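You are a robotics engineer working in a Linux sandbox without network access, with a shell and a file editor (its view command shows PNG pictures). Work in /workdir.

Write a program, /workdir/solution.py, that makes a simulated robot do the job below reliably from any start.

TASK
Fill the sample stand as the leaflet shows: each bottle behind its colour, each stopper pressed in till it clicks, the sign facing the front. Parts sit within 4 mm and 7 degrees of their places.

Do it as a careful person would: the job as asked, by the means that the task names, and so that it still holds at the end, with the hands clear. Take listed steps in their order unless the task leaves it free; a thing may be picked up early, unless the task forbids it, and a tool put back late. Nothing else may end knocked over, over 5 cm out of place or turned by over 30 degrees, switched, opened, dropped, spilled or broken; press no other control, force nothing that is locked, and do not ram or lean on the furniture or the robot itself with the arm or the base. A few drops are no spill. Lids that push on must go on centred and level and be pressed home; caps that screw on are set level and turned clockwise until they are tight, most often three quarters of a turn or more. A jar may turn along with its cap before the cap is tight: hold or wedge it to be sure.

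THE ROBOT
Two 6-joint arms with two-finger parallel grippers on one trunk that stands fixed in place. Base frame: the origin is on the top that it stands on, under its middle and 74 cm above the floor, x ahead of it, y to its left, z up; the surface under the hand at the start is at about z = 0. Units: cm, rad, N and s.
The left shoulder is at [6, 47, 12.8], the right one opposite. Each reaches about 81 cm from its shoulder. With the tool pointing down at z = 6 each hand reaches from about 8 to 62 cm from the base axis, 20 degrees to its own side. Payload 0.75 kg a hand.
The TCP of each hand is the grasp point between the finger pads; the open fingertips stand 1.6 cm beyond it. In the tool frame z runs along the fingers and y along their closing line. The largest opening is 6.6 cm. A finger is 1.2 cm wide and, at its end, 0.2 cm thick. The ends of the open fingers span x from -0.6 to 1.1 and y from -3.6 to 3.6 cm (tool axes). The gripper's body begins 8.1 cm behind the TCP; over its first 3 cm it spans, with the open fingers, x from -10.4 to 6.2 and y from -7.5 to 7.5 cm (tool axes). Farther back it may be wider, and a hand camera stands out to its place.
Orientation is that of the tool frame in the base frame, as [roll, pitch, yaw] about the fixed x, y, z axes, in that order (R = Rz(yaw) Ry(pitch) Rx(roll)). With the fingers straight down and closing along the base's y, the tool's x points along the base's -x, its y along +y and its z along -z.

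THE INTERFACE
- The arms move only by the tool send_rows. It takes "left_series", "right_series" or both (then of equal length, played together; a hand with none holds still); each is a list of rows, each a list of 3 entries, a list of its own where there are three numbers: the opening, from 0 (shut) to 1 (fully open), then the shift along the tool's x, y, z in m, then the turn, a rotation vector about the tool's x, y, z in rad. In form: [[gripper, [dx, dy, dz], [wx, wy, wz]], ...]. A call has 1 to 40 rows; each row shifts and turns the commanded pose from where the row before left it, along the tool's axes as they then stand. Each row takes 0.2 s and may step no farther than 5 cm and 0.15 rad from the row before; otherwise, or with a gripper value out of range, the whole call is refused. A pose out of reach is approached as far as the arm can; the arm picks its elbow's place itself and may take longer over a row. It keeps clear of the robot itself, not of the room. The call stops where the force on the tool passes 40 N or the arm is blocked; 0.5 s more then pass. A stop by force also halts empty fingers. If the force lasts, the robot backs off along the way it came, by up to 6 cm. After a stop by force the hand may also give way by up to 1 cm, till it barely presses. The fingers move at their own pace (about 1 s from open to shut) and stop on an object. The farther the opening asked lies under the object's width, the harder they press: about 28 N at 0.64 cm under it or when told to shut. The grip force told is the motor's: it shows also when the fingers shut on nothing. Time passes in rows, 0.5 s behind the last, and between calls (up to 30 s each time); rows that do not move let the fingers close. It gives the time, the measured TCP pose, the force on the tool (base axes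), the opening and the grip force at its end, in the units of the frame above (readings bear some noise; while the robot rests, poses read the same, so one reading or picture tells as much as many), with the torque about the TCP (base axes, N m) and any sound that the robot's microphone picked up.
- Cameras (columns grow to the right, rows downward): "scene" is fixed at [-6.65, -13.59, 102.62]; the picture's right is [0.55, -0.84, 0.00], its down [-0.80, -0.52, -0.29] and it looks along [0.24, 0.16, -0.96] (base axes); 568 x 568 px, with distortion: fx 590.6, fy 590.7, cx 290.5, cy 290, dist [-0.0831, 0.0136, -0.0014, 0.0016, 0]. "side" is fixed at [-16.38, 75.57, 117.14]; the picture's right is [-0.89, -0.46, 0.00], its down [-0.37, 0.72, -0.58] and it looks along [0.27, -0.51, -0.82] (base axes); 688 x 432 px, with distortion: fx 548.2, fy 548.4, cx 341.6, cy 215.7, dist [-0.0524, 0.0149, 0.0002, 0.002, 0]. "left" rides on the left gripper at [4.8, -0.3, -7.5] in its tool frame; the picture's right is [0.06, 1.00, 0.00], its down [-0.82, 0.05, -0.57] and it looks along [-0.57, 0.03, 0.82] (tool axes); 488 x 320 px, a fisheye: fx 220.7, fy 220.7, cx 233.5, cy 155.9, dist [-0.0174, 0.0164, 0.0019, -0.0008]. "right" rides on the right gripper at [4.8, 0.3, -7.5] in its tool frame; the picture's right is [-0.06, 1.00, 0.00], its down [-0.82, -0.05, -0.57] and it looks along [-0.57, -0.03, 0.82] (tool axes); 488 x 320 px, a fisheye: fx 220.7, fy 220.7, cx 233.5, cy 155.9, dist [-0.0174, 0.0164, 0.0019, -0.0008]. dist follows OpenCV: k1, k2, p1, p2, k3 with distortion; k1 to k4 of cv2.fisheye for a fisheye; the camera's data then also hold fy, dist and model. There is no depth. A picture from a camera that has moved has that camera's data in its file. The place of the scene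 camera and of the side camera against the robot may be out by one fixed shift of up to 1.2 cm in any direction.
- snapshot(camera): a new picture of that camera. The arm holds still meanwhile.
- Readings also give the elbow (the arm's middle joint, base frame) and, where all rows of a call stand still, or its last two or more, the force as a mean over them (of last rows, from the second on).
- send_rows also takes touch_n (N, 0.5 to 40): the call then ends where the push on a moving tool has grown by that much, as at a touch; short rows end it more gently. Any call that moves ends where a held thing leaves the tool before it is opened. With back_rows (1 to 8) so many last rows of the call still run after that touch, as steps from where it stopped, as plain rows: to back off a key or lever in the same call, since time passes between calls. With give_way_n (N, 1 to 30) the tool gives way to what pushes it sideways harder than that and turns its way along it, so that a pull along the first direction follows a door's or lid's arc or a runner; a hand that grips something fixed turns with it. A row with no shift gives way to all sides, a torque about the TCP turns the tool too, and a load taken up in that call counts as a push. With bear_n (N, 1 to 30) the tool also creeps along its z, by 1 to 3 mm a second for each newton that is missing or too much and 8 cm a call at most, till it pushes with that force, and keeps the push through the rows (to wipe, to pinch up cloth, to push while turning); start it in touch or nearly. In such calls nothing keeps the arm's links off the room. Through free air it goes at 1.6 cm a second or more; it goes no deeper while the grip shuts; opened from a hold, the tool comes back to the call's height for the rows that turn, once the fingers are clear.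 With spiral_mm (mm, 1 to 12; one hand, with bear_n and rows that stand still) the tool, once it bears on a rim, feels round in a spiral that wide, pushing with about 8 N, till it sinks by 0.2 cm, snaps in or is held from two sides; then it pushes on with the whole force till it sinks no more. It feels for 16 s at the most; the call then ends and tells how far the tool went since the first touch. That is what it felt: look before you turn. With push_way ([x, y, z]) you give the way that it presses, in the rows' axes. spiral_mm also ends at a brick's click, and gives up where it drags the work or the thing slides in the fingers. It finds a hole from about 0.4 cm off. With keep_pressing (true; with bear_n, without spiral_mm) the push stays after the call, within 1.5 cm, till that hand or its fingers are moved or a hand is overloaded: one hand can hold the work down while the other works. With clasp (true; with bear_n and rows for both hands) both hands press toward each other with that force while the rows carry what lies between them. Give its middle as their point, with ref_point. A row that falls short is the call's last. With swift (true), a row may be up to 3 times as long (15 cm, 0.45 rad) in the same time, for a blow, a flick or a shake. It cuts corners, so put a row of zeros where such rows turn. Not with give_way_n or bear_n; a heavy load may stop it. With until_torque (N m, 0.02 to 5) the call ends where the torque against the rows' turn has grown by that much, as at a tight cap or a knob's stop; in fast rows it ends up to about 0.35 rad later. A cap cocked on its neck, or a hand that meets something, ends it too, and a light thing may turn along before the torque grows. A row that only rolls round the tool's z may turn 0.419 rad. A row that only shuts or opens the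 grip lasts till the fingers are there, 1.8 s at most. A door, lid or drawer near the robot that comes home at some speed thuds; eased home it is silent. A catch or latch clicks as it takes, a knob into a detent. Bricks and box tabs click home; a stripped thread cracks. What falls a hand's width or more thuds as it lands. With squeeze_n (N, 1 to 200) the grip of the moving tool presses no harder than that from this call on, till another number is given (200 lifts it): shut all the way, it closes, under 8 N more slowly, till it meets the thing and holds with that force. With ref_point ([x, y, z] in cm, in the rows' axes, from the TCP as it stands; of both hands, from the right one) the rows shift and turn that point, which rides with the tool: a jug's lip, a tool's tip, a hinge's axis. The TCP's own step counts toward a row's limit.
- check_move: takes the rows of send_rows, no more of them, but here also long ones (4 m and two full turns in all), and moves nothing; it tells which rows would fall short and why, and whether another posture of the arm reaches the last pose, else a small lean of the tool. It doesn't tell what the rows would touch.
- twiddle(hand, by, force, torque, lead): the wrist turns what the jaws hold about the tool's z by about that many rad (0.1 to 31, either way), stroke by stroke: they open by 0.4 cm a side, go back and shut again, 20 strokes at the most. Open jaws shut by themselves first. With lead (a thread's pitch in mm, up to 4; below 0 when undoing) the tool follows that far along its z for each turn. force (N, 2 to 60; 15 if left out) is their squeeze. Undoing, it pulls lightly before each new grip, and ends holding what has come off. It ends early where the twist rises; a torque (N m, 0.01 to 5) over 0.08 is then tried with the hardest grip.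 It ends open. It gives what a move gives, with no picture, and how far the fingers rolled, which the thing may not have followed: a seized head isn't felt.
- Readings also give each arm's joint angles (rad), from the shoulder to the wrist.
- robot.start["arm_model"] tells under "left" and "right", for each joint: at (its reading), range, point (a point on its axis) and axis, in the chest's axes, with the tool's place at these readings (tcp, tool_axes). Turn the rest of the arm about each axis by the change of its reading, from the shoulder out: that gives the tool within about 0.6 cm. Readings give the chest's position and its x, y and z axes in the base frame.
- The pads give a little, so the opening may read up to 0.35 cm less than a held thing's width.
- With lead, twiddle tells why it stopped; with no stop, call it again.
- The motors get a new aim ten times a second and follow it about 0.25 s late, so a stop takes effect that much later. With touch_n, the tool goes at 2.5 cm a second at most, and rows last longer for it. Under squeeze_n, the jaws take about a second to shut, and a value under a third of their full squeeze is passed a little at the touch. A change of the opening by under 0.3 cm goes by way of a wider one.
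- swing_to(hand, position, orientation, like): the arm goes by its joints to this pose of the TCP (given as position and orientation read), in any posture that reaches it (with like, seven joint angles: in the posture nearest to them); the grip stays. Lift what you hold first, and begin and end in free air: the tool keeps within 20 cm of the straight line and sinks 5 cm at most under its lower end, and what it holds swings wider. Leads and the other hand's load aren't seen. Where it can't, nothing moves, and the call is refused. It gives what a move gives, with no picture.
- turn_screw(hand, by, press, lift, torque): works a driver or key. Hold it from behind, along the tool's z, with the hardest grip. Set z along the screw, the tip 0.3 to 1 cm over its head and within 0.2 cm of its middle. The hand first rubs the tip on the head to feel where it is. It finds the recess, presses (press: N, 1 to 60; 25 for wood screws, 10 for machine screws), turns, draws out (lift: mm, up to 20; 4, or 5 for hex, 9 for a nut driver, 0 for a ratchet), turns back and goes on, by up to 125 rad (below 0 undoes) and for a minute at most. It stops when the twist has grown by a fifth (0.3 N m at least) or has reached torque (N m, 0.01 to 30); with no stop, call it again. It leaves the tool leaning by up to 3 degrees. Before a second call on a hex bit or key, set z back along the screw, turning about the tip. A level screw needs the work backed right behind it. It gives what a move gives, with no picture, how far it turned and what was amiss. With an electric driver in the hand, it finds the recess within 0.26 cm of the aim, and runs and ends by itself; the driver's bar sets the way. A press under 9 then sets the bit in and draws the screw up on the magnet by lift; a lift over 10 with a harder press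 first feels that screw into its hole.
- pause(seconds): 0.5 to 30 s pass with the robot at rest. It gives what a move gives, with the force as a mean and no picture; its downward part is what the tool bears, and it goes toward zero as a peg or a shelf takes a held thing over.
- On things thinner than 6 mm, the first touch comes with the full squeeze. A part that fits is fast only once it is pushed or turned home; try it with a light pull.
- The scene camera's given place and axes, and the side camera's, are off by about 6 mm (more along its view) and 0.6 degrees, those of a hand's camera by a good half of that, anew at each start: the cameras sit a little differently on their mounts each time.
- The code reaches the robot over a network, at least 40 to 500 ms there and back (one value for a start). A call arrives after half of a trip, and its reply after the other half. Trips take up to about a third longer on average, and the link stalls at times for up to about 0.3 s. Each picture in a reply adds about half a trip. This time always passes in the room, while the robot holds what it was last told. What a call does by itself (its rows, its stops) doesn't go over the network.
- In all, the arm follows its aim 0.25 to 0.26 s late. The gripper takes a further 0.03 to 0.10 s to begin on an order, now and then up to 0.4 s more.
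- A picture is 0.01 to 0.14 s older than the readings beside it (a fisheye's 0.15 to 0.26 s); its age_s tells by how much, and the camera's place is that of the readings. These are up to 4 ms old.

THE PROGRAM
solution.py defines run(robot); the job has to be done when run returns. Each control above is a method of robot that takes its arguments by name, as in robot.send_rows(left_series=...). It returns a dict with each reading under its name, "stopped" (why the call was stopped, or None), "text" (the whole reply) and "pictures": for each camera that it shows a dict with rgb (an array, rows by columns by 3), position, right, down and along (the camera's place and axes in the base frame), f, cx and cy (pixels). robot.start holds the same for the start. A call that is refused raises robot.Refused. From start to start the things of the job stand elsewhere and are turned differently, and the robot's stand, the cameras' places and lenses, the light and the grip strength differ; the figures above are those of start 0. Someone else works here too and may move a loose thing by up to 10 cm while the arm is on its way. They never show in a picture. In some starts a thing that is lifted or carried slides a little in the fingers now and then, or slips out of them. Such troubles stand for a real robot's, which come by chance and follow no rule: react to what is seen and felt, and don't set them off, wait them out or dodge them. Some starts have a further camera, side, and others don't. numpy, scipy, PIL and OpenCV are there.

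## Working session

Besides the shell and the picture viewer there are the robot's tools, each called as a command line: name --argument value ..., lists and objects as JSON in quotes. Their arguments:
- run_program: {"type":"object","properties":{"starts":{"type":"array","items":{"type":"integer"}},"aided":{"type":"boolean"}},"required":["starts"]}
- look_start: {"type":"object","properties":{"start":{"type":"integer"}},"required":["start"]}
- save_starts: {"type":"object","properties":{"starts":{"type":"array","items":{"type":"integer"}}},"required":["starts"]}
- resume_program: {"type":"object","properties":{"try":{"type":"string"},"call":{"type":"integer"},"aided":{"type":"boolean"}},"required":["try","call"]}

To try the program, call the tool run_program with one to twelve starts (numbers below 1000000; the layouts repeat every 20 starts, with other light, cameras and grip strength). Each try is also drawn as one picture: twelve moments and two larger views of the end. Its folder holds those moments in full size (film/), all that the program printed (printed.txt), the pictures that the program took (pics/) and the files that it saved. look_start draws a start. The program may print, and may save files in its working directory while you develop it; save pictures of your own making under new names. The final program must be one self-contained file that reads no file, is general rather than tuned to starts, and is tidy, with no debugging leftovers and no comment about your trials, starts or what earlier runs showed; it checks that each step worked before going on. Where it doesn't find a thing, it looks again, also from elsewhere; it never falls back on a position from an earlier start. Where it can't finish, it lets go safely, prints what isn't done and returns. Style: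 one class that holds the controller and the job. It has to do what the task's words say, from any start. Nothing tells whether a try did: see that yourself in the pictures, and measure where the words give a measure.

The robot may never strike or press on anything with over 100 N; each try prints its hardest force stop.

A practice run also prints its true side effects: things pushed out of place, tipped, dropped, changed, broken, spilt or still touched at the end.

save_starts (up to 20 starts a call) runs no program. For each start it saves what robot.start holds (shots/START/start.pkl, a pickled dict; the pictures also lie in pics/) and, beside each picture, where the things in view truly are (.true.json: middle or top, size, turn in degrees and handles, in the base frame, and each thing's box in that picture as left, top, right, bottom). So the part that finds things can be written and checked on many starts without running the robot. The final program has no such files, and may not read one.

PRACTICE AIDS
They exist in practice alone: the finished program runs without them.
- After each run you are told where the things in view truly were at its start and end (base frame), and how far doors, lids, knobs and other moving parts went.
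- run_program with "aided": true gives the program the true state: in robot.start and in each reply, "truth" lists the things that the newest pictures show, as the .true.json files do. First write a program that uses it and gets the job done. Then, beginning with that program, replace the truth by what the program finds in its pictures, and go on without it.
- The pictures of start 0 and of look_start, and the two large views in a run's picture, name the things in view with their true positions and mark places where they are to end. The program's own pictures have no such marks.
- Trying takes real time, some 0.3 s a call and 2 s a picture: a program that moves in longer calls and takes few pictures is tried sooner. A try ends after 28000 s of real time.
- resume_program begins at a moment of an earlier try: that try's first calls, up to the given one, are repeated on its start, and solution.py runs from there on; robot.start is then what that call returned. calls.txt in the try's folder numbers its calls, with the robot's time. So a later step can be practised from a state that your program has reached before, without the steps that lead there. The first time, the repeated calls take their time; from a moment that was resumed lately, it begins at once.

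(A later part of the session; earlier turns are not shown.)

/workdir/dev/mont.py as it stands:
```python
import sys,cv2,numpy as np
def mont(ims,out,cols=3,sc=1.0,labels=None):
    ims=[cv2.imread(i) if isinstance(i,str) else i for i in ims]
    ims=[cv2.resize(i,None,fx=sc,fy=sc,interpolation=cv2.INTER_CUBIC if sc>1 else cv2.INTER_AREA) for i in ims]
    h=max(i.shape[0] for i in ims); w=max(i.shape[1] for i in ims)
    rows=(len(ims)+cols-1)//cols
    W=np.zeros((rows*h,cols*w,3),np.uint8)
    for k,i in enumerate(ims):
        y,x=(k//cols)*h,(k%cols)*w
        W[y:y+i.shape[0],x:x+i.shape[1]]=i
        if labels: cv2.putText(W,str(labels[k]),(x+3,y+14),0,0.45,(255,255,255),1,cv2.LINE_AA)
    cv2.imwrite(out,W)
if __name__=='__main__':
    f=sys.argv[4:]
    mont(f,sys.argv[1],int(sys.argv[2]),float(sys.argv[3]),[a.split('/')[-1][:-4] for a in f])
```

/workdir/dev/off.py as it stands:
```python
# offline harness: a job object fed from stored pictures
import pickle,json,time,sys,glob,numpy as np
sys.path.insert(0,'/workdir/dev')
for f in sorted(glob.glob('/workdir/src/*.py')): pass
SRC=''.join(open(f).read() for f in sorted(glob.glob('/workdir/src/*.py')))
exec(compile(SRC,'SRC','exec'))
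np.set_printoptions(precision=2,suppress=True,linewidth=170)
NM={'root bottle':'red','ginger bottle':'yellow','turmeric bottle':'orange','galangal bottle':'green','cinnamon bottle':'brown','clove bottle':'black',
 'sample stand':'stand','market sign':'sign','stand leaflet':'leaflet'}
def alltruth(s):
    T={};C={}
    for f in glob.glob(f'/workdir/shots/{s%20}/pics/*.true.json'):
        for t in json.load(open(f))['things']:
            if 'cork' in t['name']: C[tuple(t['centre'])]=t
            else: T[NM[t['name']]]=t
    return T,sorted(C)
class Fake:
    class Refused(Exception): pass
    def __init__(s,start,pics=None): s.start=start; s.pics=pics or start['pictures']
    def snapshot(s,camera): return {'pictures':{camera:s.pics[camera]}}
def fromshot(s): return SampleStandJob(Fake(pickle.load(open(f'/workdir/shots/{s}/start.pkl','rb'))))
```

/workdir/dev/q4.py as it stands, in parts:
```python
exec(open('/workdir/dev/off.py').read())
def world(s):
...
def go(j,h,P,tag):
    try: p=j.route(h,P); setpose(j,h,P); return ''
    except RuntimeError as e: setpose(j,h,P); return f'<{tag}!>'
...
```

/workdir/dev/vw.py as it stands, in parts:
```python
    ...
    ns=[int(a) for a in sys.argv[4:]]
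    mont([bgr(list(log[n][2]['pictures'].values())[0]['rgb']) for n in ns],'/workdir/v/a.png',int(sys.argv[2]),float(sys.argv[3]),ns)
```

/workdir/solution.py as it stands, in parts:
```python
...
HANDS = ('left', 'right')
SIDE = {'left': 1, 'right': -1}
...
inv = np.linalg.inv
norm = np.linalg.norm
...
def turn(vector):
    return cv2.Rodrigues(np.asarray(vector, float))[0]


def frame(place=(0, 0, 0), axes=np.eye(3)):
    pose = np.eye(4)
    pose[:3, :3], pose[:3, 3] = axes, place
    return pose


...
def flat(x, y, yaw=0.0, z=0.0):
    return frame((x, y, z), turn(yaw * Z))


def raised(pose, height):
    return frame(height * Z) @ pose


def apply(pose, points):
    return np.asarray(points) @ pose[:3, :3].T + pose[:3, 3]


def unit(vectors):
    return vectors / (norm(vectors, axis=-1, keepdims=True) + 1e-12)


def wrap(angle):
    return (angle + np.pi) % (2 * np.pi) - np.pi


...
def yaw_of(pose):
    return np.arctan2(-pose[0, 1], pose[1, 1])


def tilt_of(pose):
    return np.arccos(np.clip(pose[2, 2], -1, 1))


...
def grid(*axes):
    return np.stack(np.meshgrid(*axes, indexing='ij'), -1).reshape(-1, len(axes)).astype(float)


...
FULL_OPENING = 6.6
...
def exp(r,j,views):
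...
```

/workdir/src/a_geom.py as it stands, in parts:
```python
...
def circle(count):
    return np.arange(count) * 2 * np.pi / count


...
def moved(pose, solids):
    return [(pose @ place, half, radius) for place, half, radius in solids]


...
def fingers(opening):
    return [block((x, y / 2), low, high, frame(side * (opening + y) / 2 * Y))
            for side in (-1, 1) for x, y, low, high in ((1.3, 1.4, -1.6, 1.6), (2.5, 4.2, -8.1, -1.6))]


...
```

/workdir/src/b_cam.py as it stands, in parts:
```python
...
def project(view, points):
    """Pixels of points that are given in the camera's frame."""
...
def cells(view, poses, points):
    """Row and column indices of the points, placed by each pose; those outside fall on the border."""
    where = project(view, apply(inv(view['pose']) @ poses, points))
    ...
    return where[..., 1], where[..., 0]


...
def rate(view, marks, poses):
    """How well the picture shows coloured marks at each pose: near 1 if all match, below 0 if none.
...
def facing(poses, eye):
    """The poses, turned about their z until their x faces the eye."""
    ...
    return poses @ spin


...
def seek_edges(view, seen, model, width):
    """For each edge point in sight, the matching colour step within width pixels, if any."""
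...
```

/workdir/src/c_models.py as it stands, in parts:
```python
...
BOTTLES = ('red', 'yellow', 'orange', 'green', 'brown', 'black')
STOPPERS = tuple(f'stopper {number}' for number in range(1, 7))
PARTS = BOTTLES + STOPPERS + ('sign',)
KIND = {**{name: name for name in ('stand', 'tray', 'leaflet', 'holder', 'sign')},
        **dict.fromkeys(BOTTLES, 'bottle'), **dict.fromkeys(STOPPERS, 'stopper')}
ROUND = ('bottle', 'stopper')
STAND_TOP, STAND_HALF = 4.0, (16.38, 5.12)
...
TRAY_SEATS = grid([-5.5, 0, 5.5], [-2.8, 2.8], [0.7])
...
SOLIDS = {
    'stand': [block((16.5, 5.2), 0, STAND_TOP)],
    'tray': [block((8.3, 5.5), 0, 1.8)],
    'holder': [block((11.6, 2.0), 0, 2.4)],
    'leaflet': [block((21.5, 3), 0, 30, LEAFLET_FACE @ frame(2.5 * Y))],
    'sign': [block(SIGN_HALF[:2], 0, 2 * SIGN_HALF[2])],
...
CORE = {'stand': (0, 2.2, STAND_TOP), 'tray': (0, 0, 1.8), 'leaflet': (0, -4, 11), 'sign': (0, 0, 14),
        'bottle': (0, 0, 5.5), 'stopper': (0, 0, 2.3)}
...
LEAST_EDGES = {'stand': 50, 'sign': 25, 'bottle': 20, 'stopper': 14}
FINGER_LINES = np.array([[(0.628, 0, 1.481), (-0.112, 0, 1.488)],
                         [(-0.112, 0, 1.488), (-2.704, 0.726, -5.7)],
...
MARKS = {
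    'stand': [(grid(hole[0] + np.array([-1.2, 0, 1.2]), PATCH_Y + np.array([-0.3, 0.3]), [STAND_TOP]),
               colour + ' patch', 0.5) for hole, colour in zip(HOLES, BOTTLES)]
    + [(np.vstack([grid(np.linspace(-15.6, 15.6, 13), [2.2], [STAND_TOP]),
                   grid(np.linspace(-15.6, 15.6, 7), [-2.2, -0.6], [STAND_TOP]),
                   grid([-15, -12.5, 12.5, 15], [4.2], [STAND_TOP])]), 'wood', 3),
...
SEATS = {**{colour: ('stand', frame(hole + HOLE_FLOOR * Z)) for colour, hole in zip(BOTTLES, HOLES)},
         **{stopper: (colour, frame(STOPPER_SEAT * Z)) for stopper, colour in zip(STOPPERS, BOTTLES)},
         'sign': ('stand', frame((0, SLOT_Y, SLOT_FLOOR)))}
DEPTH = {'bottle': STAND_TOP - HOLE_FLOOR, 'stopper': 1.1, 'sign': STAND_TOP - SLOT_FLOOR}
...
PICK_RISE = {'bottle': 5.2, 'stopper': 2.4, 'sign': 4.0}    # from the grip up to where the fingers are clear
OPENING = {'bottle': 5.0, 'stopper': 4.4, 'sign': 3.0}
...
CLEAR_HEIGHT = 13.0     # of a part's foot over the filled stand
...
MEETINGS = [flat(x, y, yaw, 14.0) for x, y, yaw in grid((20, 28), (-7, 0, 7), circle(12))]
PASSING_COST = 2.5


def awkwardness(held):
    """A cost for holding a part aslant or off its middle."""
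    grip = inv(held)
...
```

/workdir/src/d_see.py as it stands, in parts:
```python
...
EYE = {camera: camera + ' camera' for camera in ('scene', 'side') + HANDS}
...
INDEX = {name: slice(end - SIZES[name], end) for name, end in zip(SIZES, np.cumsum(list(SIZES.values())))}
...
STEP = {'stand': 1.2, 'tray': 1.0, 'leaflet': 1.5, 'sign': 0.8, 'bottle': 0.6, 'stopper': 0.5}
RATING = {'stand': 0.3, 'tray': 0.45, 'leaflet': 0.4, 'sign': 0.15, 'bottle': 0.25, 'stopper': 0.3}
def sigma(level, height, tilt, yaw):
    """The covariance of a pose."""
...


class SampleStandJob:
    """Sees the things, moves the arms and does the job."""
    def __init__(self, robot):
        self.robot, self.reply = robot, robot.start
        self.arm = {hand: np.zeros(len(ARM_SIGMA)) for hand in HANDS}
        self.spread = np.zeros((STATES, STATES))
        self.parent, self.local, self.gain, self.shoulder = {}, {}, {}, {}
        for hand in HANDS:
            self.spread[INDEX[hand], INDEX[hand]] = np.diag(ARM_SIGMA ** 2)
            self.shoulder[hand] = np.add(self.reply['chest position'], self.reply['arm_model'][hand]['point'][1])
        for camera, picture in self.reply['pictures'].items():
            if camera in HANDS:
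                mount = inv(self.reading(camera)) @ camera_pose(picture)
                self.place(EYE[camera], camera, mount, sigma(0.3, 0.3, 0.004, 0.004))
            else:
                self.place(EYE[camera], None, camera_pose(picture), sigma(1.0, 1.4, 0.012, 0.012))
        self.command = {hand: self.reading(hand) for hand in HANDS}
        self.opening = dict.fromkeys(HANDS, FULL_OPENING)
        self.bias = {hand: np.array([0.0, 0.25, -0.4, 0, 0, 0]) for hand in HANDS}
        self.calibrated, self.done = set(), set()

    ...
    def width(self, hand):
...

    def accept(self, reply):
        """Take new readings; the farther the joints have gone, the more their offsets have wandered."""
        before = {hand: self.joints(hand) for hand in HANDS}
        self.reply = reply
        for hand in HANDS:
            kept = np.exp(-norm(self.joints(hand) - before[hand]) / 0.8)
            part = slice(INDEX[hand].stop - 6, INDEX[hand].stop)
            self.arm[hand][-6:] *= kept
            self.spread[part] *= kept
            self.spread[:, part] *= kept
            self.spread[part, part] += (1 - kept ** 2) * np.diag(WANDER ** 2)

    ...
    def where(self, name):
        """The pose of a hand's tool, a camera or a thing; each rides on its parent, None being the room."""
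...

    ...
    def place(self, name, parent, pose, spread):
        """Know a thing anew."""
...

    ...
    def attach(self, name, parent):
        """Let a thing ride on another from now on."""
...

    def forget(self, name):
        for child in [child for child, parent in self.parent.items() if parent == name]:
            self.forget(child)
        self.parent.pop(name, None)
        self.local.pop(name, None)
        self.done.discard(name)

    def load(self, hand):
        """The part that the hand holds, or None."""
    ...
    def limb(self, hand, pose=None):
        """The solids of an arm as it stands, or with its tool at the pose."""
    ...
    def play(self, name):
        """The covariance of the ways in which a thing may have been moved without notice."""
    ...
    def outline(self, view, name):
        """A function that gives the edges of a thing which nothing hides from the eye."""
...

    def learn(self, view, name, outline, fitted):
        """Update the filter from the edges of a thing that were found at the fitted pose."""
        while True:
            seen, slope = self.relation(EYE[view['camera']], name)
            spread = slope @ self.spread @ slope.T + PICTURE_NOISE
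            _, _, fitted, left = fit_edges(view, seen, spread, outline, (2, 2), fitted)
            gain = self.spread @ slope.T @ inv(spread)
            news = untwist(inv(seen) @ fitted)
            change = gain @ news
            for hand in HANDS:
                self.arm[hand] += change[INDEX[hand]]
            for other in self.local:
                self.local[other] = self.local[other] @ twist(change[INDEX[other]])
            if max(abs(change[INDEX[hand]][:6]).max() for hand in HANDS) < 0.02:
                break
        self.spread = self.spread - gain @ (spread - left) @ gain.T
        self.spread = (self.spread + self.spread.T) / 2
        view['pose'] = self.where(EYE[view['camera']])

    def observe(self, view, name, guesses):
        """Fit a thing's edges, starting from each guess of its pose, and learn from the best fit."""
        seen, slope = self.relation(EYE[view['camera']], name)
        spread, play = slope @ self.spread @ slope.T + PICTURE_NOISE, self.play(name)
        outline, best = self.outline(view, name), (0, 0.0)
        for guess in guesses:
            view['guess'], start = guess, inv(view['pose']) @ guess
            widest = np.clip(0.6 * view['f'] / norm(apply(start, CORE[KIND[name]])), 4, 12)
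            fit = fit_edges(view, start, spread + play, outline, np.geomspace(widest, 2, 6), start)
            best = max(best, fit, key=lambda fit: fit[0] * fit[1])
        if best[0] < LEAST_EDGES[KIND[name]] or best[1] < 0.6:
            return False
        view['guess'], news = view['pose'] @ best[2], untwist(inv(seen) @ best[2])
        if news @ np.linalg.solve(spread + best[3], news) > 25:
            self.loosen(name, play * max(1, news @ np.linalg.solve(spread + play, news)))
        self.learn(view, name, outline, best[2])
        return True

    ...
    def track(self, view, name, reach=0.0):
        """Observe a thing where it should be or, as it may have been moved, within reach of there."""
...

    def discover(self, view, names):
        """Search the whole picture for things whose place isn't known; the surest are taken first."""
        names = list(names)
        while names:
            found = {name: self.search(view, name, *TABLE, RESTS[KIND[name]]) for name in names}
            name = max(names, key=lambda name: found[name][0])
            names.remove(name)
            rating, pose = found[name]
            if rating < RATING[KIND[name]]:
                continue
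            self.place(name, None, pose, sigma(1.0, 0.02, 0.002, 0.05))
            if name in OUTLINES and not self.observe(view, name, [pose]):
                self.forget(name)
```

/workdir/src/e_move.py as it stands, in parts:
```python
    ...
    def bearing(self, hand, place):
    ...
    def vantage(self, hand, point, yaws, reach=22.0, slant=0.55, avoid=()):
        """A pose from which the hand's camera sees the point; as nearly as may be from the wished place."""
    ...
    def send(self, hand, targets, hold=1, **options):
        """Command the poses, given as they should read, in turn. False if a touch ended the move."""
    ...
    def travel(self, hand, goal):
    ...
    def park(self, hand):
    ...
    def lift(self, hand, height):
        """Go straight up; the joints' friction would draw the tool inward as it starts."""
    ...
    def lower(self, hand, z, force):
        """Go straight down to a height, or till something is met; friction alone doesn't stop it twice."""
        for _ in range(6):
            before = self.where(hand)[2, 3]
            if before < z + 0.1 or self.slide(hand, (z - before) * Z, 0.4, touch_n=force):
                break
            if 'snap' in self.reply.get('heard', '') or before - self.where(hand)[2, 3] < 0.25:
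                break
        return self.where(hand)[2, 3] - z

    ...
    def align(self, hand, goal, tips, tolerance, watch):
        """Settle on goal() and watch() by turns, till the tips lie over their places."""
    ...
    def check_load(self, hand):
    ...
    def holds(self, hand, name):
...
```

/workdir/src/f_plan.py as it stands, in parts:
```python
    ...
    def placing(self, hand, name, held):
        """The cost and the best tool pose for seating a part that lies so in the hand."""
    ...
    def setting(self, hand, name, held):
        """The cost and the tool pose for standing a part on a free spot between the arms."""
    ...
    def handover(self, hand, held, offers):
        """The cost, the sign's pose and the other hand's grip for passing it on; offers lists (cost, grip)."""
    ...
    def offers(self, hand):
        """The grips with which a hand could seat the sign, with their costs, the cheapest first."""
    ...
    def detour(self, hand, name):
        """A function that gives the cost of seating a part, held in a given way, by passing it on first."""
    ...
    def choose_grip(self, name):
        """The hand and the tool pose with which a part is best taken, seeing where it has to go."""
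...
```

```bash
cd /workdir && cat > src/g_job.py <<'E'
    # -------------------------------------------------------------- looking for things

    def overviews(self):
        """Pictures of the table, from one place after the other."""
        for hand in HANDS:
            self.park(hand)
        yield from (self.look(camera) for camera in ('scene', 'side') if EYE[camera] in self.local)
        for hand in [hand for hand in HANDS if not self.load(hand)]:
            self.ready(hand)
            for point in LOOKOUTS * (1, SIDE[hand], 1):
                self.travel(hand, self.vantage(hand, point, [self.bearing(hand, point)], 36))
                yield self.look(hand)

    def find(self, *names):
        """Look from more and more places till all the things are found."""
        for view in self.overviews():
            if 'stand' in self.local:
                self.track(view, 'stand', 12)
            if 'tray' in self.local:
                self.track_tray(view)
            for kind in STEP:
                self.discover(view, [name for name in names if KIND[name] == kind and name not in self.local])
            if all(name in self.local for name in names):
                return
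        raise RuntimeError('not found: ' + ', '.join(name for name in names if name not in self.local))

    def survey(self):
        self.find('stand', 'leaflet', 'tray', 'sign', *BOTTLES)
        self.place('holder', 'sign', frame(-self.where('sign')[2, 3] * Z), sigma(0.1, 0.1, 0.01, 0.01))
        for name, seat in zip(STOPPERS, TRAY_SEATS):
            self.place(name, 'tray', frame(seat), sigma(0.1, 0.04, 0.01, 0.01))

    def ready(self, hand):
        """Clear the way for a hand; the first time, learn its errors by looking at the stand from all round."""
        self.park(OTHER[hand])
        if hand in self.calibrated or 'stand' not in self.local:
            return
        fingers_seen, stand_seen = self.observe_fingers(self.look(hand)), 0
        for aside, reach, slant in CALIBRATION_VIEWS:
            point = apply(self.where('stand'), STAND_TOP * Z)
            self.travel(hand, self.vantage(hand, point, [self.bearing(hand, point) + aside], reach, slant))
            view = self.look(hand)
            fingers_seen += self.observe_fingers(view)
            stand_seen += self.track(view, 'stand', 2 if stand_seen else 8) or self.track(view, 'stand', 14)
            if fingers_seen and stand_seen >= 4:
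                self.calibrated.add(hand)
                return
        if not stand_seen:
            self.forget('stand')
        raise RuntimeError(f'the {hand} camera could not be calibrated')

    def inspect(self, hand, name):
        """Look at a part that is to be taken, and at those that stand round it."""
        view = self.look(hand)
        if self.parent[name] == 'tray':
            self.track_tray(view)
        if not (self.track(view, name, 2) or self.parent[name] != 'tray' and self.track(view, name, 12)):
            return None
        for other in BOTTLES + ('sign',):
            if other != name and self.parent.get(other, 'lost') is None and self.in_sight(view, other):
                self.track(view, other, 2) or self.track(view, other, 12)
        return view

    def check_colour(self, view, name):
        """Make sure that a bottle's label has the colour that it was taken for."""
        pose = facing(self.where(name)[None], view['pose'][:3, 3])
        colour = max(BOTTLES, key=lambda colour: rate(view, MARKS[colour][:2], pose)[0])
        if colour != name and not self.seated(colour):
            self.forget(name)
            self.place(colour, None, pose[0], sigma(0.3, 0.02, 0.002, 0.01))
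            raise RuntimeError(f'the bottle taken for {name} is {colour}')

    # -------------------------------------------------------------- taking parts

    def fetch(self, name):
        if name not in self.local:
            self.find(name)
        hand, pose = self.choose_grip(name)
        self.ready(hand)
        self.opening[hand] = FULL_OPENING
        for aside, reach in ((0, 20), (0.9, 26), (-0.9, 32)):
            point = apply(self.where(name), CORE[KIND[name]])
            yaws = yaw_of(pose) + aside + (np.array([0.8, -0.8]) if name == 'sign' else 0)
            self.travel(hand, self.vantage(hand, point, np.atleast_1d(yaws), reach))
            view = self.inspect(hand, name)
            if view:
                break
        else:
            self.forget(name)
            raise RuntimeError(f'{name} is no longer where it was')
        if name in BOTTLES:
            self.check_colour(view, name)
        chosen, pose = self.choose_grip(name)
        if chosen == hand:
            self.grasp(hand, name, pose)
            self.lift(hand, DEPTH[KIND[name]] + 3)

    def grasp(self, hand, name, pose):
        """Come down on a part with the tool at the pose and shut the fingers."""
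        kind, grip = KIND[name], inv(self.where(name)) @ pose

        def watch():
            view = self.look(hand)
            if self.in_sight(view, name) and not self.track(view, name, 0 if name == 'sign' else 1.5):
                raise RuntimeError(f'{name} is not under the fingers')

        self.opening[hand] = OPENING[kind]
        self.align(hand, lambda: raised(self.where(name) @ grip, PICK_RISE[kind]), PAD[None], 0.18, watch)
        if self.lower(hand, (self.where(name) @ grip)[2, 3], 6) > 0.7:
            raise RuntimeError(f'the fingers met something over {name}')
        held = inv(self.where(hand)) @ self.where(name)
        self.grip(hand, 0)
        if not self.holds(hand, name):
            raise RuntimeError(f'{name} was not gripped')
        if self.parent[name] == 'tray':
            self.loosen('tray', sigma(0.2, 0, 0, 0.015))
        if name == 'sign' and self.parent.get('holder') == 'sign':
            self.attach('holder', None)
        self.place(name, hand, centred(held, kind), np.zeros((6, 6)))
        self.loosen(name, 0.1 * self.play(name) + sigma(0.03, 0.03, 0.004, 0.004))

    # -------------------------------------------------------------- bringing them to their places

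    def deliver(self, hand, name):
        """Seat the part in the hand, or pass it on where that is easier."""
        self.park(OTHER[hand])
        held = self.local[name]
        cost, pose = self.placing(hand, name, held)
        if cost > PASSING_COST and cost >= self.detour(hand, name)(held):
            return self.hand_over(hand) if name == 'sign' else self.set_down(hand, name)
        seat = self.seat(name)
        self.travel(hand, raised(pose, CLEAR_HEIGHT - seat[2, 3]))
        camera = self.send_observer(hand, pose, seat) if name == 'sign' else hand
        self.watch(camera, name)
        if norm(self.seat(name)[:3, 3] - seat[:3, 3]) < 1.5:
            self.insert(hand, name, pose, camera)

    def send_observer(self, hand, pose, sign):
        """Bring the free hand to where it sees the face of the sign, held by the other with the tool at the pose."""
        other, point = OTHER[hand], apply(sign, 6 * Z)
        if other not in self.calibrated:
            self.ready(other)
            self.travel(hand, raised(pose, CLEAR_HEIGHT - sign[2, 3]))
        avoid = self.limb(hand) + self.limb(hand, pose) + moved(sign, SOLIDS['sign'])
        self.opening[other] = FULL_OPENING
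        self.travel(other, self.vantage(other, point, yaw_of(sign) + np.array([0.5, -0.5]) * np.pi, 30, 1.0, avoid))
        return other

    def watch(self, camera, name):
        """See the part in the hand together with the place where it is to go."""
        view, base = self.look(camera), SEATS[name][0]
        if self.in_sight(view, 'stand') and not (self.track(view, 'stand') or self.track(view, 'stand', 12)):
            self.find('stand')
            raise RuntimeError('the stand is not where it was')
        if base != 'stand':
            self.track(view, base)
        if not self.track(view, name):
            raise RuntimeError(f'{name} cannot be made out in the hand')

    def insert(self, hand, name, pose, camera):
        """Bring a part over its seat, lower it in, let go and check it."""
        kind, (base, seat) = KIND[name], SEATS[name]
        spin = flat(0, 0, yaw_of(inv(self.seat(name)) @ pose @ self.local[name]) if kind in ROUND else 0)

        def goal(height=DEPTH[kind] + 1):
            return raised(self.seat(name) @ spin @ inv(self.local[name]), height)

        for attempt in range(4):
            tips = apply(self.local[name], FEET[kind])
            self.align(hand, goal, tips, 0.1, lambda: self.watch(camera, name))
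            self.clicked = False
            height = self.lower(hand, goal(-0.4)[2, 3], 4) - 0.4
            if kind == 'stopper' and not self.clicked:
                self.send(hand, [], hold=8, bear_n=10, spiral_mm=4)
            self.loosen('stand', sigma(0.1, 0, 0, 0.005))
            if self.clicked if kind == 'stopper' else height < 0.6:
                break
            self.lift(hand, 2 + DEPTH[kind] - height)
            self.loosen(name, 0.1 * self.play(name))
            self.watch(camera, name)
        else:
            raise RuntimeError(f'{name} does not go in')
        self.release(hand, name, base, seat @ spin, OPENING[kind])
        view = self.look(camera)
        self.track(view, 'stand')
        if self.in_sight(view, name) and not self.track(view, name):
            self.forget(name)
            raise RuntimeError(f'{name} is not in its place')

    def release(self, hand, name, parent, pose, opening):
        self.place(name, parent, pose, sigma(0.3 if parent is None else 0.1, 0.03, 0.005, 0.005))
        self.grip(hand, opening)
        self.lift(hand, PICK_RISE[KIND[name]] + 2)

    def set_down(self, hand, name):
        """Stand a part upright on a free spot of the table."""
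        _, pose = self.setting(hand, name, self.local[name])
        if pose is None:
            raise RuntimeError(f'there is no free spot for {name}')
        spot = pose @ self.local[name]
        self.travel(hand, raised(pose, 5))
        self.track(self.look(hand), name)
        pose = spot @ inv(self.local[name])
        self.settle(hand, raised(pose, 1.5), self.local[name][:3, 3], 0.4)
        if self.lower(hand, pose[2, 3] - 0.6, 3) > 1.3:
            raise RuntimeError(f'something is under {name}')
        self.release(hand, name, None, flat(*self.where(name)[:2, 3], yaw_of(spot)), FULL_OPENING)

    def hand_over(self, hand):
        """Pass the sign to the other hand in the air."""
        other = OTHER[hand]
        self.ready(other)
        _, meeting, grip = self.handover(hand, self.local['sign'], self.offers(other))
        if meeting is None:
            raise RuntimeError('the sign cannot be passed on')
        pose = meeting @ inv(self.local['sign'])
        self.travel(hand, pose)
        self.track(self.look(self.send_observer(hand, pose, meeting)), 'sign')
        self.grasp(other, 'sign', self.where('sign') @ grip)
        self.grip(hand, OPENING['sign'])
        self.lift(hand, PICK_RISE['sign'] + 2)
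        self.park(hand)
        self.check_load(other)

    # -------------------------------------------------------------- the job

    def seated(self, name):
        base, seat = SEATS[name]
        if self.parent.get(name) != base:
            return False
        miss = inv(seat) @ self.local[name]
        return norm(miss[:2, 3]) < 0.4 and miss[2, 3] < 0.4 and tilt_of(miss) < 0.12

    def recover(self):
        """After a trouble, give up what has slipped out and get the hands clear of the things."""
        for hand in HANDS:
            name = self.load(hand)
            if name and not self.holds(hand, name):
                self.forget(name)
            if not self.load(hand):
                self.grip(hand, max(self.opening[hand], min(self.width(hand) + 2, FULL_OPENING)))
            if self.where(hand)[2, 3] < 20:
                self.lift(hand, 6)

    def complete(self, name):
        """Work on a part, step by step and again after each trouble, till it is seated."""
        trouble = None
        for _ in range(12):
            try:
                if trouble:
                    self.recover()
                    trouble = None
                if self.seated(name):
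                    return
                if self.parent.get(name) in HANDS:
                    self.deliver(self.parent[name], name)
                else:
                    self.fetch(name)
            except (RuntimeError, self.robot.Refused) as error:
                trouble = error
                self.note(error)
        raise RuntimeError(f'{name} could not be seated: {trouble}')

    def note(self, trouble):
        print('trying again:', trouble)

    def run(self):
        try:
            self.survey()
            for name in PARTS:
                self.complete(name)
        except (RuntimeError, self.robot.Refused) as error:
            print(error)
        for hand in HANDS:
            self.park(hand)
        missing = [name for name in PARTS if not self.seated(name)]
        print('not done: ' + ', '.join(missing) if missing else 'the stand is filled')


def run(robot):
    SampleStandJob(robot).run()
E
python - <<'E'
p='/workdir/src/c_models.py'; s=open(p).read()
s=s.replace("PASSING_COST = 2.5\n","""PASSING_COST = 2.5
FEET = {**dict.fromkeys(ROUND, np.zeros((1, 3))), 'sign': grid([-7, 7], [0], [0])}
CALIBRATION_VIEWS = ((0, 30, 0.45), (0.9, 26, 0.35), (-0.9, 26, 0.35), (0, 23, 0.8), (0.5, 30, 0.7), (-0.5, 30, 0.7))
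LOOKOUTS = np.array([(42, 45, 0), (42, 18, 0), (12, 20, 0), (20, 62, 0), (25, -5, 0)])
""")
s=s.rstrip()+'''


def centred(held, kind):
    """A part's pose in the tool frame once the fingers have squared and centred it."""
    if kind in ROUND:
        change = np.cross(held[:3, 2], unit(held[:3, 2] * (1, 0, 1)))
    else:
        change = np.cross(held[:3, 1], np.sign(held[1, 1]) * Y)
    held = frame(PAD, turn(change)) @ frame(-PAD) @ held
    return frame(-held[1, 3] * Y) @ held


'''
open(p,'w').write(s)
p='/workdir/src/d_see.py'; s=open(p).read()
s=s.replace("self.calibrated, self.done = set(), set()","self.calibrated, self.clicked = set(), False")
s=s.replace("        self.done.discard(name)\n","")
s=s.replace("        self.reply = reply\n","        self.reply = reply\n        self.clicked = self.clicked or 'snap' in reply.get('heard', '')\n")
s=s.replace("best[1] < 0.6:\n            return False\n        view['guess']","best[1] < LEAST_SHARE[KIND[name]]:\n            return False\n        view['guess']")
s=s.replace('''    def learn(self''','''    def in_sight(self, view, name):
        """Whether enough of a thing's edges should show in the picture for it to be fitted."""
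        view['guess'] = self.where(name)
        seen = inv(view['pose']) @ view['guess']
        points = self.outline(view, name)(inv(seen)[:3, 3])[:, :3]
        shown = np.sum(view['free'][cells(view, view['guess'][None], points)] > 0)
        return shown > 2.5 * LEAST_EDGES[KIND[name]] and norm(seen[:3, 3]) < 45

    def learn(self''')
s=s.replace('''    def discover(self''','''    def track_tray(self, view):
        """Follow the tray, and the stoppers in it, if it has been moved."""
        pose = self.where('tray')
        attitudes = [flat(0, 0, yaw_of(pose) + angle) for angle in np.arange(-1, 1.01, 0.125)]
        rating, found = self.search(view, 'tray', pose[:3, 3], 12, attitudes)
        if rating > max(RATING['tray'], rate(view, MARKS['tray'], pose[None])[0] + 0.15):
            self.place('tray', None, found, sigma(0.5, 0.02, 0.002, 0.04))

    def discover(self''')
open(p,'w').write(s)
p='/workdir/src/c_models.py'; s=open(p).read()
s=s.replace("FINGER_LINES = np","LEAST_SHARE = {'stand': 0.65, 'sign': 0.4, 'bottle': 0.5, 'stopper': 0.5}\nFINGER_LINES = np")
open(p,'w').write(s)
p='/workdir/src/e_move.py'; s=open(p).read()
s=s.replace("if 'snap' in self.reply.get('heard', '') or before","if self.clicked or before")
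s=s.replace('''        for _ in range(6):
            before = self.where(hand)[2, 3]''','''        self.clicked = False
        for _ in range(6):
            before = self.where(hand)[2, 3]''')
open(p,'w').write(s)
p='/workdir/src/g_job.py'; s=open(p).read()
s=s.replace("            self.clicked = False\n","")
open(p,'w').write(s)
E
cat > dev/wrap.py <<'E'


# ---------------- dev wrapper
import pickle, traceback, time, copy
NM={'root bottle':'red','ginger bottle':'yellow','turmeric bottle':'orange','galangal bottle':'green','cinnamon bottle':'brown','clove bottle':'black',
 'sample stand':'stand','market sign':'sign','stand leaflet':'leaflet'}
MID={'bottle':4.1,'stopper':1.3,'sign':7.25,'stand':2.0,'leaflet':13.3}
def fmt(x): return str(np.round(x,2).tolist()).replace(', ',' ') if isinstance(x,(np.ndarray,float,np.floating,list)) else str(x)
class Recorder:
    def __init__(s,robot):
        s._r=robot; s.start=robot.start; s.Refused=robot.Refused; s.log=[('start',{},robot.start)]; s.out=open('out.txt','w'); s.truth=robot.start.get('truth',[]); s.states={}; s.pic=0
    def __getattr__(s,name):
        def call(**k):
            r=getattr(s._r,name)(**k); s.log.append((name,k,r))
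            if name=='snapshot': s.truth=r.get('truth',[]); s.pic=len(s.log)-1
            else:
                ex=[l for l in r['text'].split('\n') if not l.startswith(('left_','right_','chest','t:','left joints','right joints'))]
                if ex: print(f'     [{len(s.log)-1}]',' | '.join(l.split('; the commanded')[0].replace('the force on the tool changed by as much as was asked','touch') for l in ex)[:330],file=s.out)
            return r
        return call
    def say(s,*a): print(f'[{len(s.log)-1}]',*[fmt(x) for x in a],file=s.out,flush=True)
    def close(s):
        s.out.close(); pickle.dump((s.log,s.states),open('log.pkl','wb'))
_fit=fit_edges; LAST={}
def fit_edges(*a):
    r=_fit(*a)
    if len(a[4])>2: LAST.setdefault('f',[]).append(r[:2])
    return r
class Dev(SampleStandJob):
    troubles=0
    def say(s,*a): s.robot.say(*a)
    def note(s,t): s.troubles+=1; s.say('TROUBLE',t)
    def mid(s,n): return apply(s.where(n),MID[KIND[n]]*Z)
    def true(s,n):
        if n not in s.local or KIND[n] not in MID: return None
        L=[t for t in s.robot.truth if NM.get(t['name'])==n or (KIND[n]=='stopper' and 'cork' in t['name'])]
        return min(L,key=lambda t:norm(t['centre']-s.mid(n))) if L else None
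    def err(s,n):
        t=s.true(n)
        if t is None: return ''
        o=' err '+fmt(s.mid(n)-t['centre'])+f' tilt {np.degrees(tilt_of(s.where(n))):.1f}/{t["tilt"]}'
        if KIND[n] not in ROUND: o+=f' dyaw {np.degrees(wrap(yaw_of(s.where(n))-np.radians(t["yaw"]))):.1f}'
        return o
    def look(s,c):
        v=super().look(c); s.keep(); return v
    def keep(s):
        s.robot.states[s.robot.pic]=copy.deepcopy({k:(v.astype(np.float32) if k=='spread' else v) for k,v in s.__dict__.items() if k!='robot'})
    def observe(s,v,n,g):
        LAST['f']=[]; before=s.mid(n); sp=np.trace(s.spread[INDEX[n],INDEX[n]]); s.loose=False
        r=super().observe(v,n,g)
        s.say('   ',v['camera'][0],n,'ok' if r else 'FAIL',' '.join(f'{a}/{b:.2f}' for a,b in LAST['f']),f'd={norm(s.mid(n)-before):.2f}','MOVED' if s.loose else '',s.err(n)); return r
    def loosen(s,n,sp): s.loose=True; super().loosen(n,sp)
    def observe_fingers(s,v):
        LAST['f']=[]; r=super().observe_fingers(v); s.say('    fingers',r,' '.join(f'{a}/{b:.2f}' for a,b in LAST['f'])); return r
    def search(s,v,n,c,reach,att):
        r=super().search(v,n,c,reach,att)
        if np.min(reach)>3 and (n not in BOTTLES or np.min(reach)<20): s.say('      search',n,f'{r[0]:.2f}',None if r[1] is None else np.r_[r[1][:2,3],np.degrees(yaw_of(r[1]))])
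        return r
    def lower(s,h,z,f):
        n=s.load(h)
        if n and SEATS[n][0] in s.local and norm(s.seat(n)[:2,3]-s.where(n)[:2,3])<2:
            b=SEATS[n][0]; t,tb=s.true(n),s.true(b)
            if t and tb:
                R=s.where('stand')[:3,:3]; e=(s.mid(n)-t['centre'])-(s.mid(b)-tb['centre'])
                s.say('  OVER',n,'est miss',(s.where(n)[:3,3]-s.seat(n)[:3,3])@R,'rel err',e@R)
        r=super().lower(h,z,f); s.say('  lowered',h,f'{r:.2f}','F',s.reply[h+'_wrist_force']); return r
    def settle(s,h,g,tip,tol):
        n=len(s.robot.log); super().settle(h,g,tip,tol); s.say('  settled in',len(s.robot.log)-n,apply(s.where(h),tip)-apply(g,tip),'bias',s.bias[h])
def _logged(name):
    def f(s,*a):
        s.say(name.upper(),*[(x if isinstance(x,str) else np.r_[x[:3,3],yaw_of(x),np.arccos(-x[2,2])]) for x in a if isinstance(x,str) or getattr(x,'shape',0)==(4,4) and name!='release'],f't={s.reply["t"]}')
        return getattr(SampleStandJob,name)(s,*a)
    return f
for _n in ('find','fetch','grasp','deliver','insert','set_down','hand_over','release','recover','send_observer'): setattr(Dev,_n,_logged(_n))
def run(robot):
    r=Recorder(robot); j=Dev(r); t0=time.time()
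    try: exp(j) if 'exp' in globals() else j.run()
    except Exception: r.say(traceback.format_exc()); print(traceback.format_exc()[-400:])
    print('troubles',j.troubles,'pics',len(r.states),'calls',len(r.log),'real',int(time.time()-t0),'cpu',int(time.process_time()))
    r.close()
E
cat > dev/build.sh <<'E'
#!/bin/bash
# dev/build.sh [dev [extra files]]
cd /workdir
if [ "$1" = dev ]; then shift; cat src/*.py dev/wrap.py "$@" > solution.py; else cat src/*.py > solution.py; fi
python -m py_compile solution.py && wc -l solution.py
E
chmod +x dev/build.sh; dev/build.sh dev; python -m pyflakes solution.py 2>&1 | head
```

```text
1632 solution.py
python3.13: No module named pyflakes
```

run_program --starts '[0]' --aided true

```text
start 0: the program ran to its end; ended at 146 s after 64 calls; force stops 0; side effects: ss root is still touched; picture: runs/009_start0/film.png
truly, at the start (base frame, cm): sample stand middle [22.5, 5.5, 2.0], turned -115.0 degrees; root bottle middle [38.9, 39.2, 4.1], turned 3.0 degrees; ginger bottle middle [24.3, 48.9, 4.1], turned 22.0 degrees; turmeric bottle middle [28.4, 29.1, 4.1], turned -13.0 degrees; galangal bottle middle [3.0, 29.1, 4.1], turned -30.0 degrees; cinnamon bottle middle [12.3, 27.1, 4.1], turned -13.0 degrees; clove bottle middle [36.7, 32.4, 4.1], turned 65.0 degrees; market sign middle [32.0, -27.0, 7.7], turned -90.0 degrees; cork stopper middle [15.2, -21.5, 2.0], turned -90.0 degrees; cork stopper middle [20.8, -21.5, 2.0], turned -90.0 degrees; cork stopper middle [15.2, -27.0, 2.0], turned -90.0 degrees; cork stopper middle [20.8, -27.0, 2.0], turned -90.0 degrees; cork stopper middle [15.2, -32.5, 2.0], turned -90.0 degrees; cork stopper middle [20.8, -32.5, 2.0], turned -90.0 degrees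; stand leaflet middle [52.1, 3.3, 13.3], turned -88.0 degrees
truly, at the end (base frame, cm): sample stand middle [22.5, 5.5, 2.0], turned -115.0 degrees; root bottle middle [23.0, 64.3, 26.1], turned 18.0 degrees; ginger bottle middle [24.3, 48.9, 4.1], turned 22.0 degrees; turmeric bottle middle [28.4, 29.1, 4.1], turned -13.0 degrees; galangal bottle middle [3.0, 29.1, 4.1], turned -30.0 degrees; cinnamon bottle middle [12.3, 27.1, 4.1], turned -13.0 degrees; clove bottle middle [36.7, 32.4, 4.1], turned 65.0 degrees; market sign middle [32.0, -27.0, 7.7], turned -90.0 degrees; cork stopper middle [15.2, -21.5, 2.0], turned -90.0 degrees; cork stopper middle [20.8, -21.5, 2.0], turned -90.0 degrees; cork stopper middle [15.2, -27.0, 2.0], turned -90.0 degrees; cork stopper middle [20.8, -27.0, 2.0], turned -90.0 degrees; cork stopper middle [15.2, -32.5, 2.0], turned -90.0 degrees; cork stopper middle [20.8, -32.5, 2.0], turned -90.0 degrees
red could not be seated: red cannot be made out in the hand
not done: red, yellow, orange, green, brown, black, stopper 1, stopper 2, stopper 3, stopper 4, stopper 5, stopper 6, sign
troubles 11 pics 19 calls 65 real 207 cpu 19
```

```bash
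cd /workdir && head -70 runs/009_start0/out.txt | cut -c1-200; wc -l src/*
```

```text
[0] FIND stand leaflet tray sign red yellow orange green brown black t=0.0
[3]       search stand 0.89 [22.0 5.1 -114.62]
[3]     s stand ok 354/0.90 d=0.08   err [-0.51 -0.48 0.0] tilt 0.0/0 dyaw 0.3
[3]       search tray 0.92 [17.25 -27.25 89.31]
[3]       search leaflet 0.74 [52.18 2.8 -87.82]
[3]       search sign 0.74 [31.1 -27.5 90.0]
[3]     s sign ok 100/0.63 d=0.15   err [-0.78 -0.59 0.0] tilt 0.0/0 dyaw 179.9
[3]     s orange ok 100/0.74 d=0.01   err [-0.63 -0.59 0.0] tilt 0.0/0
[3]     s yellow ok 92/0.68 d=0.07   err [-0.56 -0.51 0.0] tilt 0.0/0
[3]     s red ok 92/0.68 d=0.06   err [-0.58 -0.55 0.0] tilt 0.0/0
[3]     s green ok 101/0.77 d=0.05   err [-0.67 -0.52 0.0] tilt 0.0/0
[3]     s black ok 90/0.67 d=0.31   err [-0.58 -0.53 -0.0] tilt 0.0/0
[3]     s brown ok 105/0.79 d=0.05   err [-0.7 -0.53 0.0] tilt 0.0/0
[3] FETCH red t=12.7
[4]     fingers True 92/1.00
[6]     fingers True 89/0.97
[6]       search stand 0.80 [24.47 5.73 -117.51]
[6]     l stand ok 82/0.23 357/0.92 d=0.14   err [-0.62 -0.65 -0.0] tilt 0.0/0 dyaw 0.3
[8]     fingers True 88/0.96
[8]     l stand ok 361/0.95 363/0.96 d=0.05   err [-0.67 -0.63 -0.0] tilt 0.0/0 dyaw 0.2
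[10]     fingers True 87/0.95
[10]     l stand ok 334/0.88 335/0.88 d=0.02   err [-0.68 -0.63 -0.0] tilt 0.0/0 dyaw 0.2
[12]     fingers True 90/0.98
[12]     l stand ok 298/0.93 297/0.92 d=0.04   err [-0.7 -0.6 0.0] tilt 0.0/0 dyaw 0.1
[14]     l red ok 103/0.79 107/0.82 d=0.13   err [-0.38 -0.67 -0.0] tilt 0.0/0
[14]     l yellow ok 112/0.82 112/0.82 d=0.04   err [-0.3 -0.52 0.0] tilt 0.0/0
[14]     l black ok 83/0.66 82/0.65 d=0.03   err [-0.47 -0.68 0.0] tilt 0.0/0
[14] GRASP left red [38.73 38.66 5.8 0.52 0.0] t=51.8
[17]   settled in 2 [0.1 0.0 0.12] bias [0.13 -0.02 0.27 -0.01 -0.01 -0.0]
[18]     l red ok 86/0.72 86/0.72 d=0.02   err [-0.39 -0.67 0.0] tilt 0.0/0
[19]   lowered left 0.08 F [1.4 0.8 1.9]
[21] DELIVER left red t=68.2
[23]     l stand ok 191/0.91 d=0.00   err [-0.74 -0.59 -0.0] tilt 0.1/0 dyaw -0.2
[23]     l red FAIL 49/0.43 d=0.00   err [-0.82 -0.5 -0.17] tilt 0.1/1
[23] TROUBLE red cannot be made out in the hand
[23] RECOVER t=72.6
[25] DELIVER left red t=77.0
[27]     l stand ok 204/0.93 d=0.00   err [-0.74 -0.59 -0.0] tilt 0.1/0 dyaw -0.2
[27]     l red FAIL 55/0.48 d=0.00   err [-0.89 -0.45 -0.13] tilt 0.2/1
[27] TROUBLE red cannot be made out in the hand
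[27] RECOVER t=79.2
[29] DELIVER left red t=83.7
[31]     l stand ok 200/0.92 d=0.00   err [-0.74 -0.59 -0.0] tilt 0.1/0 dyaw -0.2
[31]     l red FAIL 53/0.46 d=0.00   err [-0.8 -0.47 -0.13] tilt 0.0/1
[31] TROUBLE red cannot be made out in the hand
[31] RECOVER t=85.8
[33] DELIVER left red t=90.3
[35]     l stand ok 199/0.93 d=0.00   err [-0.74 -0.6 -0.0] tilt 0.1/0 dyaw -0.2
[35]     l red FAIL 50/0.43 d=0.00   err [-0.82 -0.48 -0.14] tilt 0.2/1
[35] TROUBLE red cannot be made out in the hand
[35] RECOVER t=92.5
[37] DELIVER left red t=97.0
[39]     l stand ok 199/0.93 d=0.00   err [-0.74 -0.6 -0.0] tilt 0.1/0 dyaw -0.2
[39]     l red FAIL 56/0.49 d=0.00   err [-0.85 -0.49 -0.18] tilt 0.3/1
[39] TROUBLE red cannot be made out in the hand
[39] RECOVER t=99.2
[41] DELIVER left red t=103.6
[43]     l stand ok 197/0.93 d=0.00   err [-0.75 -0.6 -0.0] tilt 0.1/0 dyaw -0.2
[43]     l red FAIL 50/0.44 d=0.00   err [-0.81 -0.54 -0.14] tilt 0.3/1
[43] TROUBLE red cannot be made out in the hand
[43] RECOVER t=105.8
[45] DELIVER left red t=110.2
[47]     l stand ok 203/0.94 d=0.00   err [-0.75 -0.6 -0.0] tilt 0.1/0 dyaw -0.2
[47]     l red FAIL 53/0.46 d=0.00   err [-0.82 -0.53 -0.21] tilt 0.1/1
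[47] TROUBLE red cannot be made out in the hand
[47] RECOVER t=112.4
[49] DELIVER left red t=116.8
[51]     l stand ok 199/0.92 d=0.00   err [-0.75 -0.6 -0.0] tilt 0.1/0 dyaw -0.2
[51]     l red FAIL 47/0.41 d=0.00   err [-0.85 -0.5 -0.17] tilt 0.1/1
[51] TROUBLE red cannot be made out in the hand
  257 src/a_geom.py
  174 src/b_cam.py
  222 src/c_models.py
  317 src/d_see.py
  196 src/e_move.py
  106 src/f_plan.py
  280 src/g_job.py
 1552 total
```

```bash
cd /workdir && cat > dev/rp.py <<'E'
# replay: rp.py RUN  n:name[,name] ...   draws edge fits into v/a.png
exec(open('/workdir/dev/off.py').read())
from mont import mont
_L={}
def load(run):
    if run not in _L: _L.clear(); _L[run]=pickle.load(open(glob.glob(f'/workdir/runs/{run}*/log.pkl')[0],'rb'))
    return _L[run]
def restore(run,n):
    import copy
    log,states=load(run); j=SampleStandJob(Fake(log[0][2],log[n][2]['pictures']))
    j.__dict__.update(copy.deepcopy(states[n])); j.spread=j.spread.astype(float)
    v=j.look(log[n][1]['camera']); v['truth']=log[n][2].get('truth',[]); return j,v
def draw(j,v,names,sc=3,crop=None):
    im=cv2.resize(np.clip(v['image']*1.15,0,255).astype(np.uint8)[...,::-1],None,fx=sc,fy=sc,interpolation=cv2.INTER_CUBIC); P=[]
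    for n in names:
        v['guess']=j.where(n); seen=inv(v['pose'])@v['guess']; m=j.outline(v,n)(inv(seen)[:3,3])
        if not len(m): continue
        vis,found,tg,nr=seek_edges(v,seen,m,2); p=project(v,apply(seen,m[:,:3])); good=found&(abs(np.sum((p-tg)*nr,1))<1); P.append(p[vis])
        for a,b,c in zip(p,vis,good):
            if b: cv2.circle(im,tuple(np.int32((a+.5)*sc)),1,(0,255,0) if c else (0,0,255),-1)
    if crop and P:
        c=np.int32(P[-1].mean(0)*sc); h=crop*sc; x=max(c[0]-h,0); y=max(c[1]-h,0); im=im[y:y+2*h,x:x+2*h]
    return im
if __name__=='__main__':
    ims=[];lab=[]; sc=int(sys.argv[2]); crop=int(sys.argv[3]) or None
    for a in sys.argv[4:]:
        run=sys.argv[1]
        if '/' in a: run,a=a.split('/')
        n,names=a.split(':'); names=[x.replace('c','stopper ') if x[0]=='c' else x for x in names.split(',') if x]
        j,v=restore(run,int(n))
        for x in names:
            if x in j.local: print(n,x,j.track(v,x,0 if j.parent[x] else 2))
        ims.append(draw(j,v,[x for x in names if x in j.local],sc,crop)); lab.append(a)
    mont(ims,'/workdir/v/a.png',max(1,1500//ims[0].shape[1]),1.0,lab)
E
python dev/rp.py 009 4 75 14:red 18:red 23:stand,red 27:stand,red
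```

```text
14 red True
18 red True
23 stand True
23 red False
27 stand True
27 red False
```

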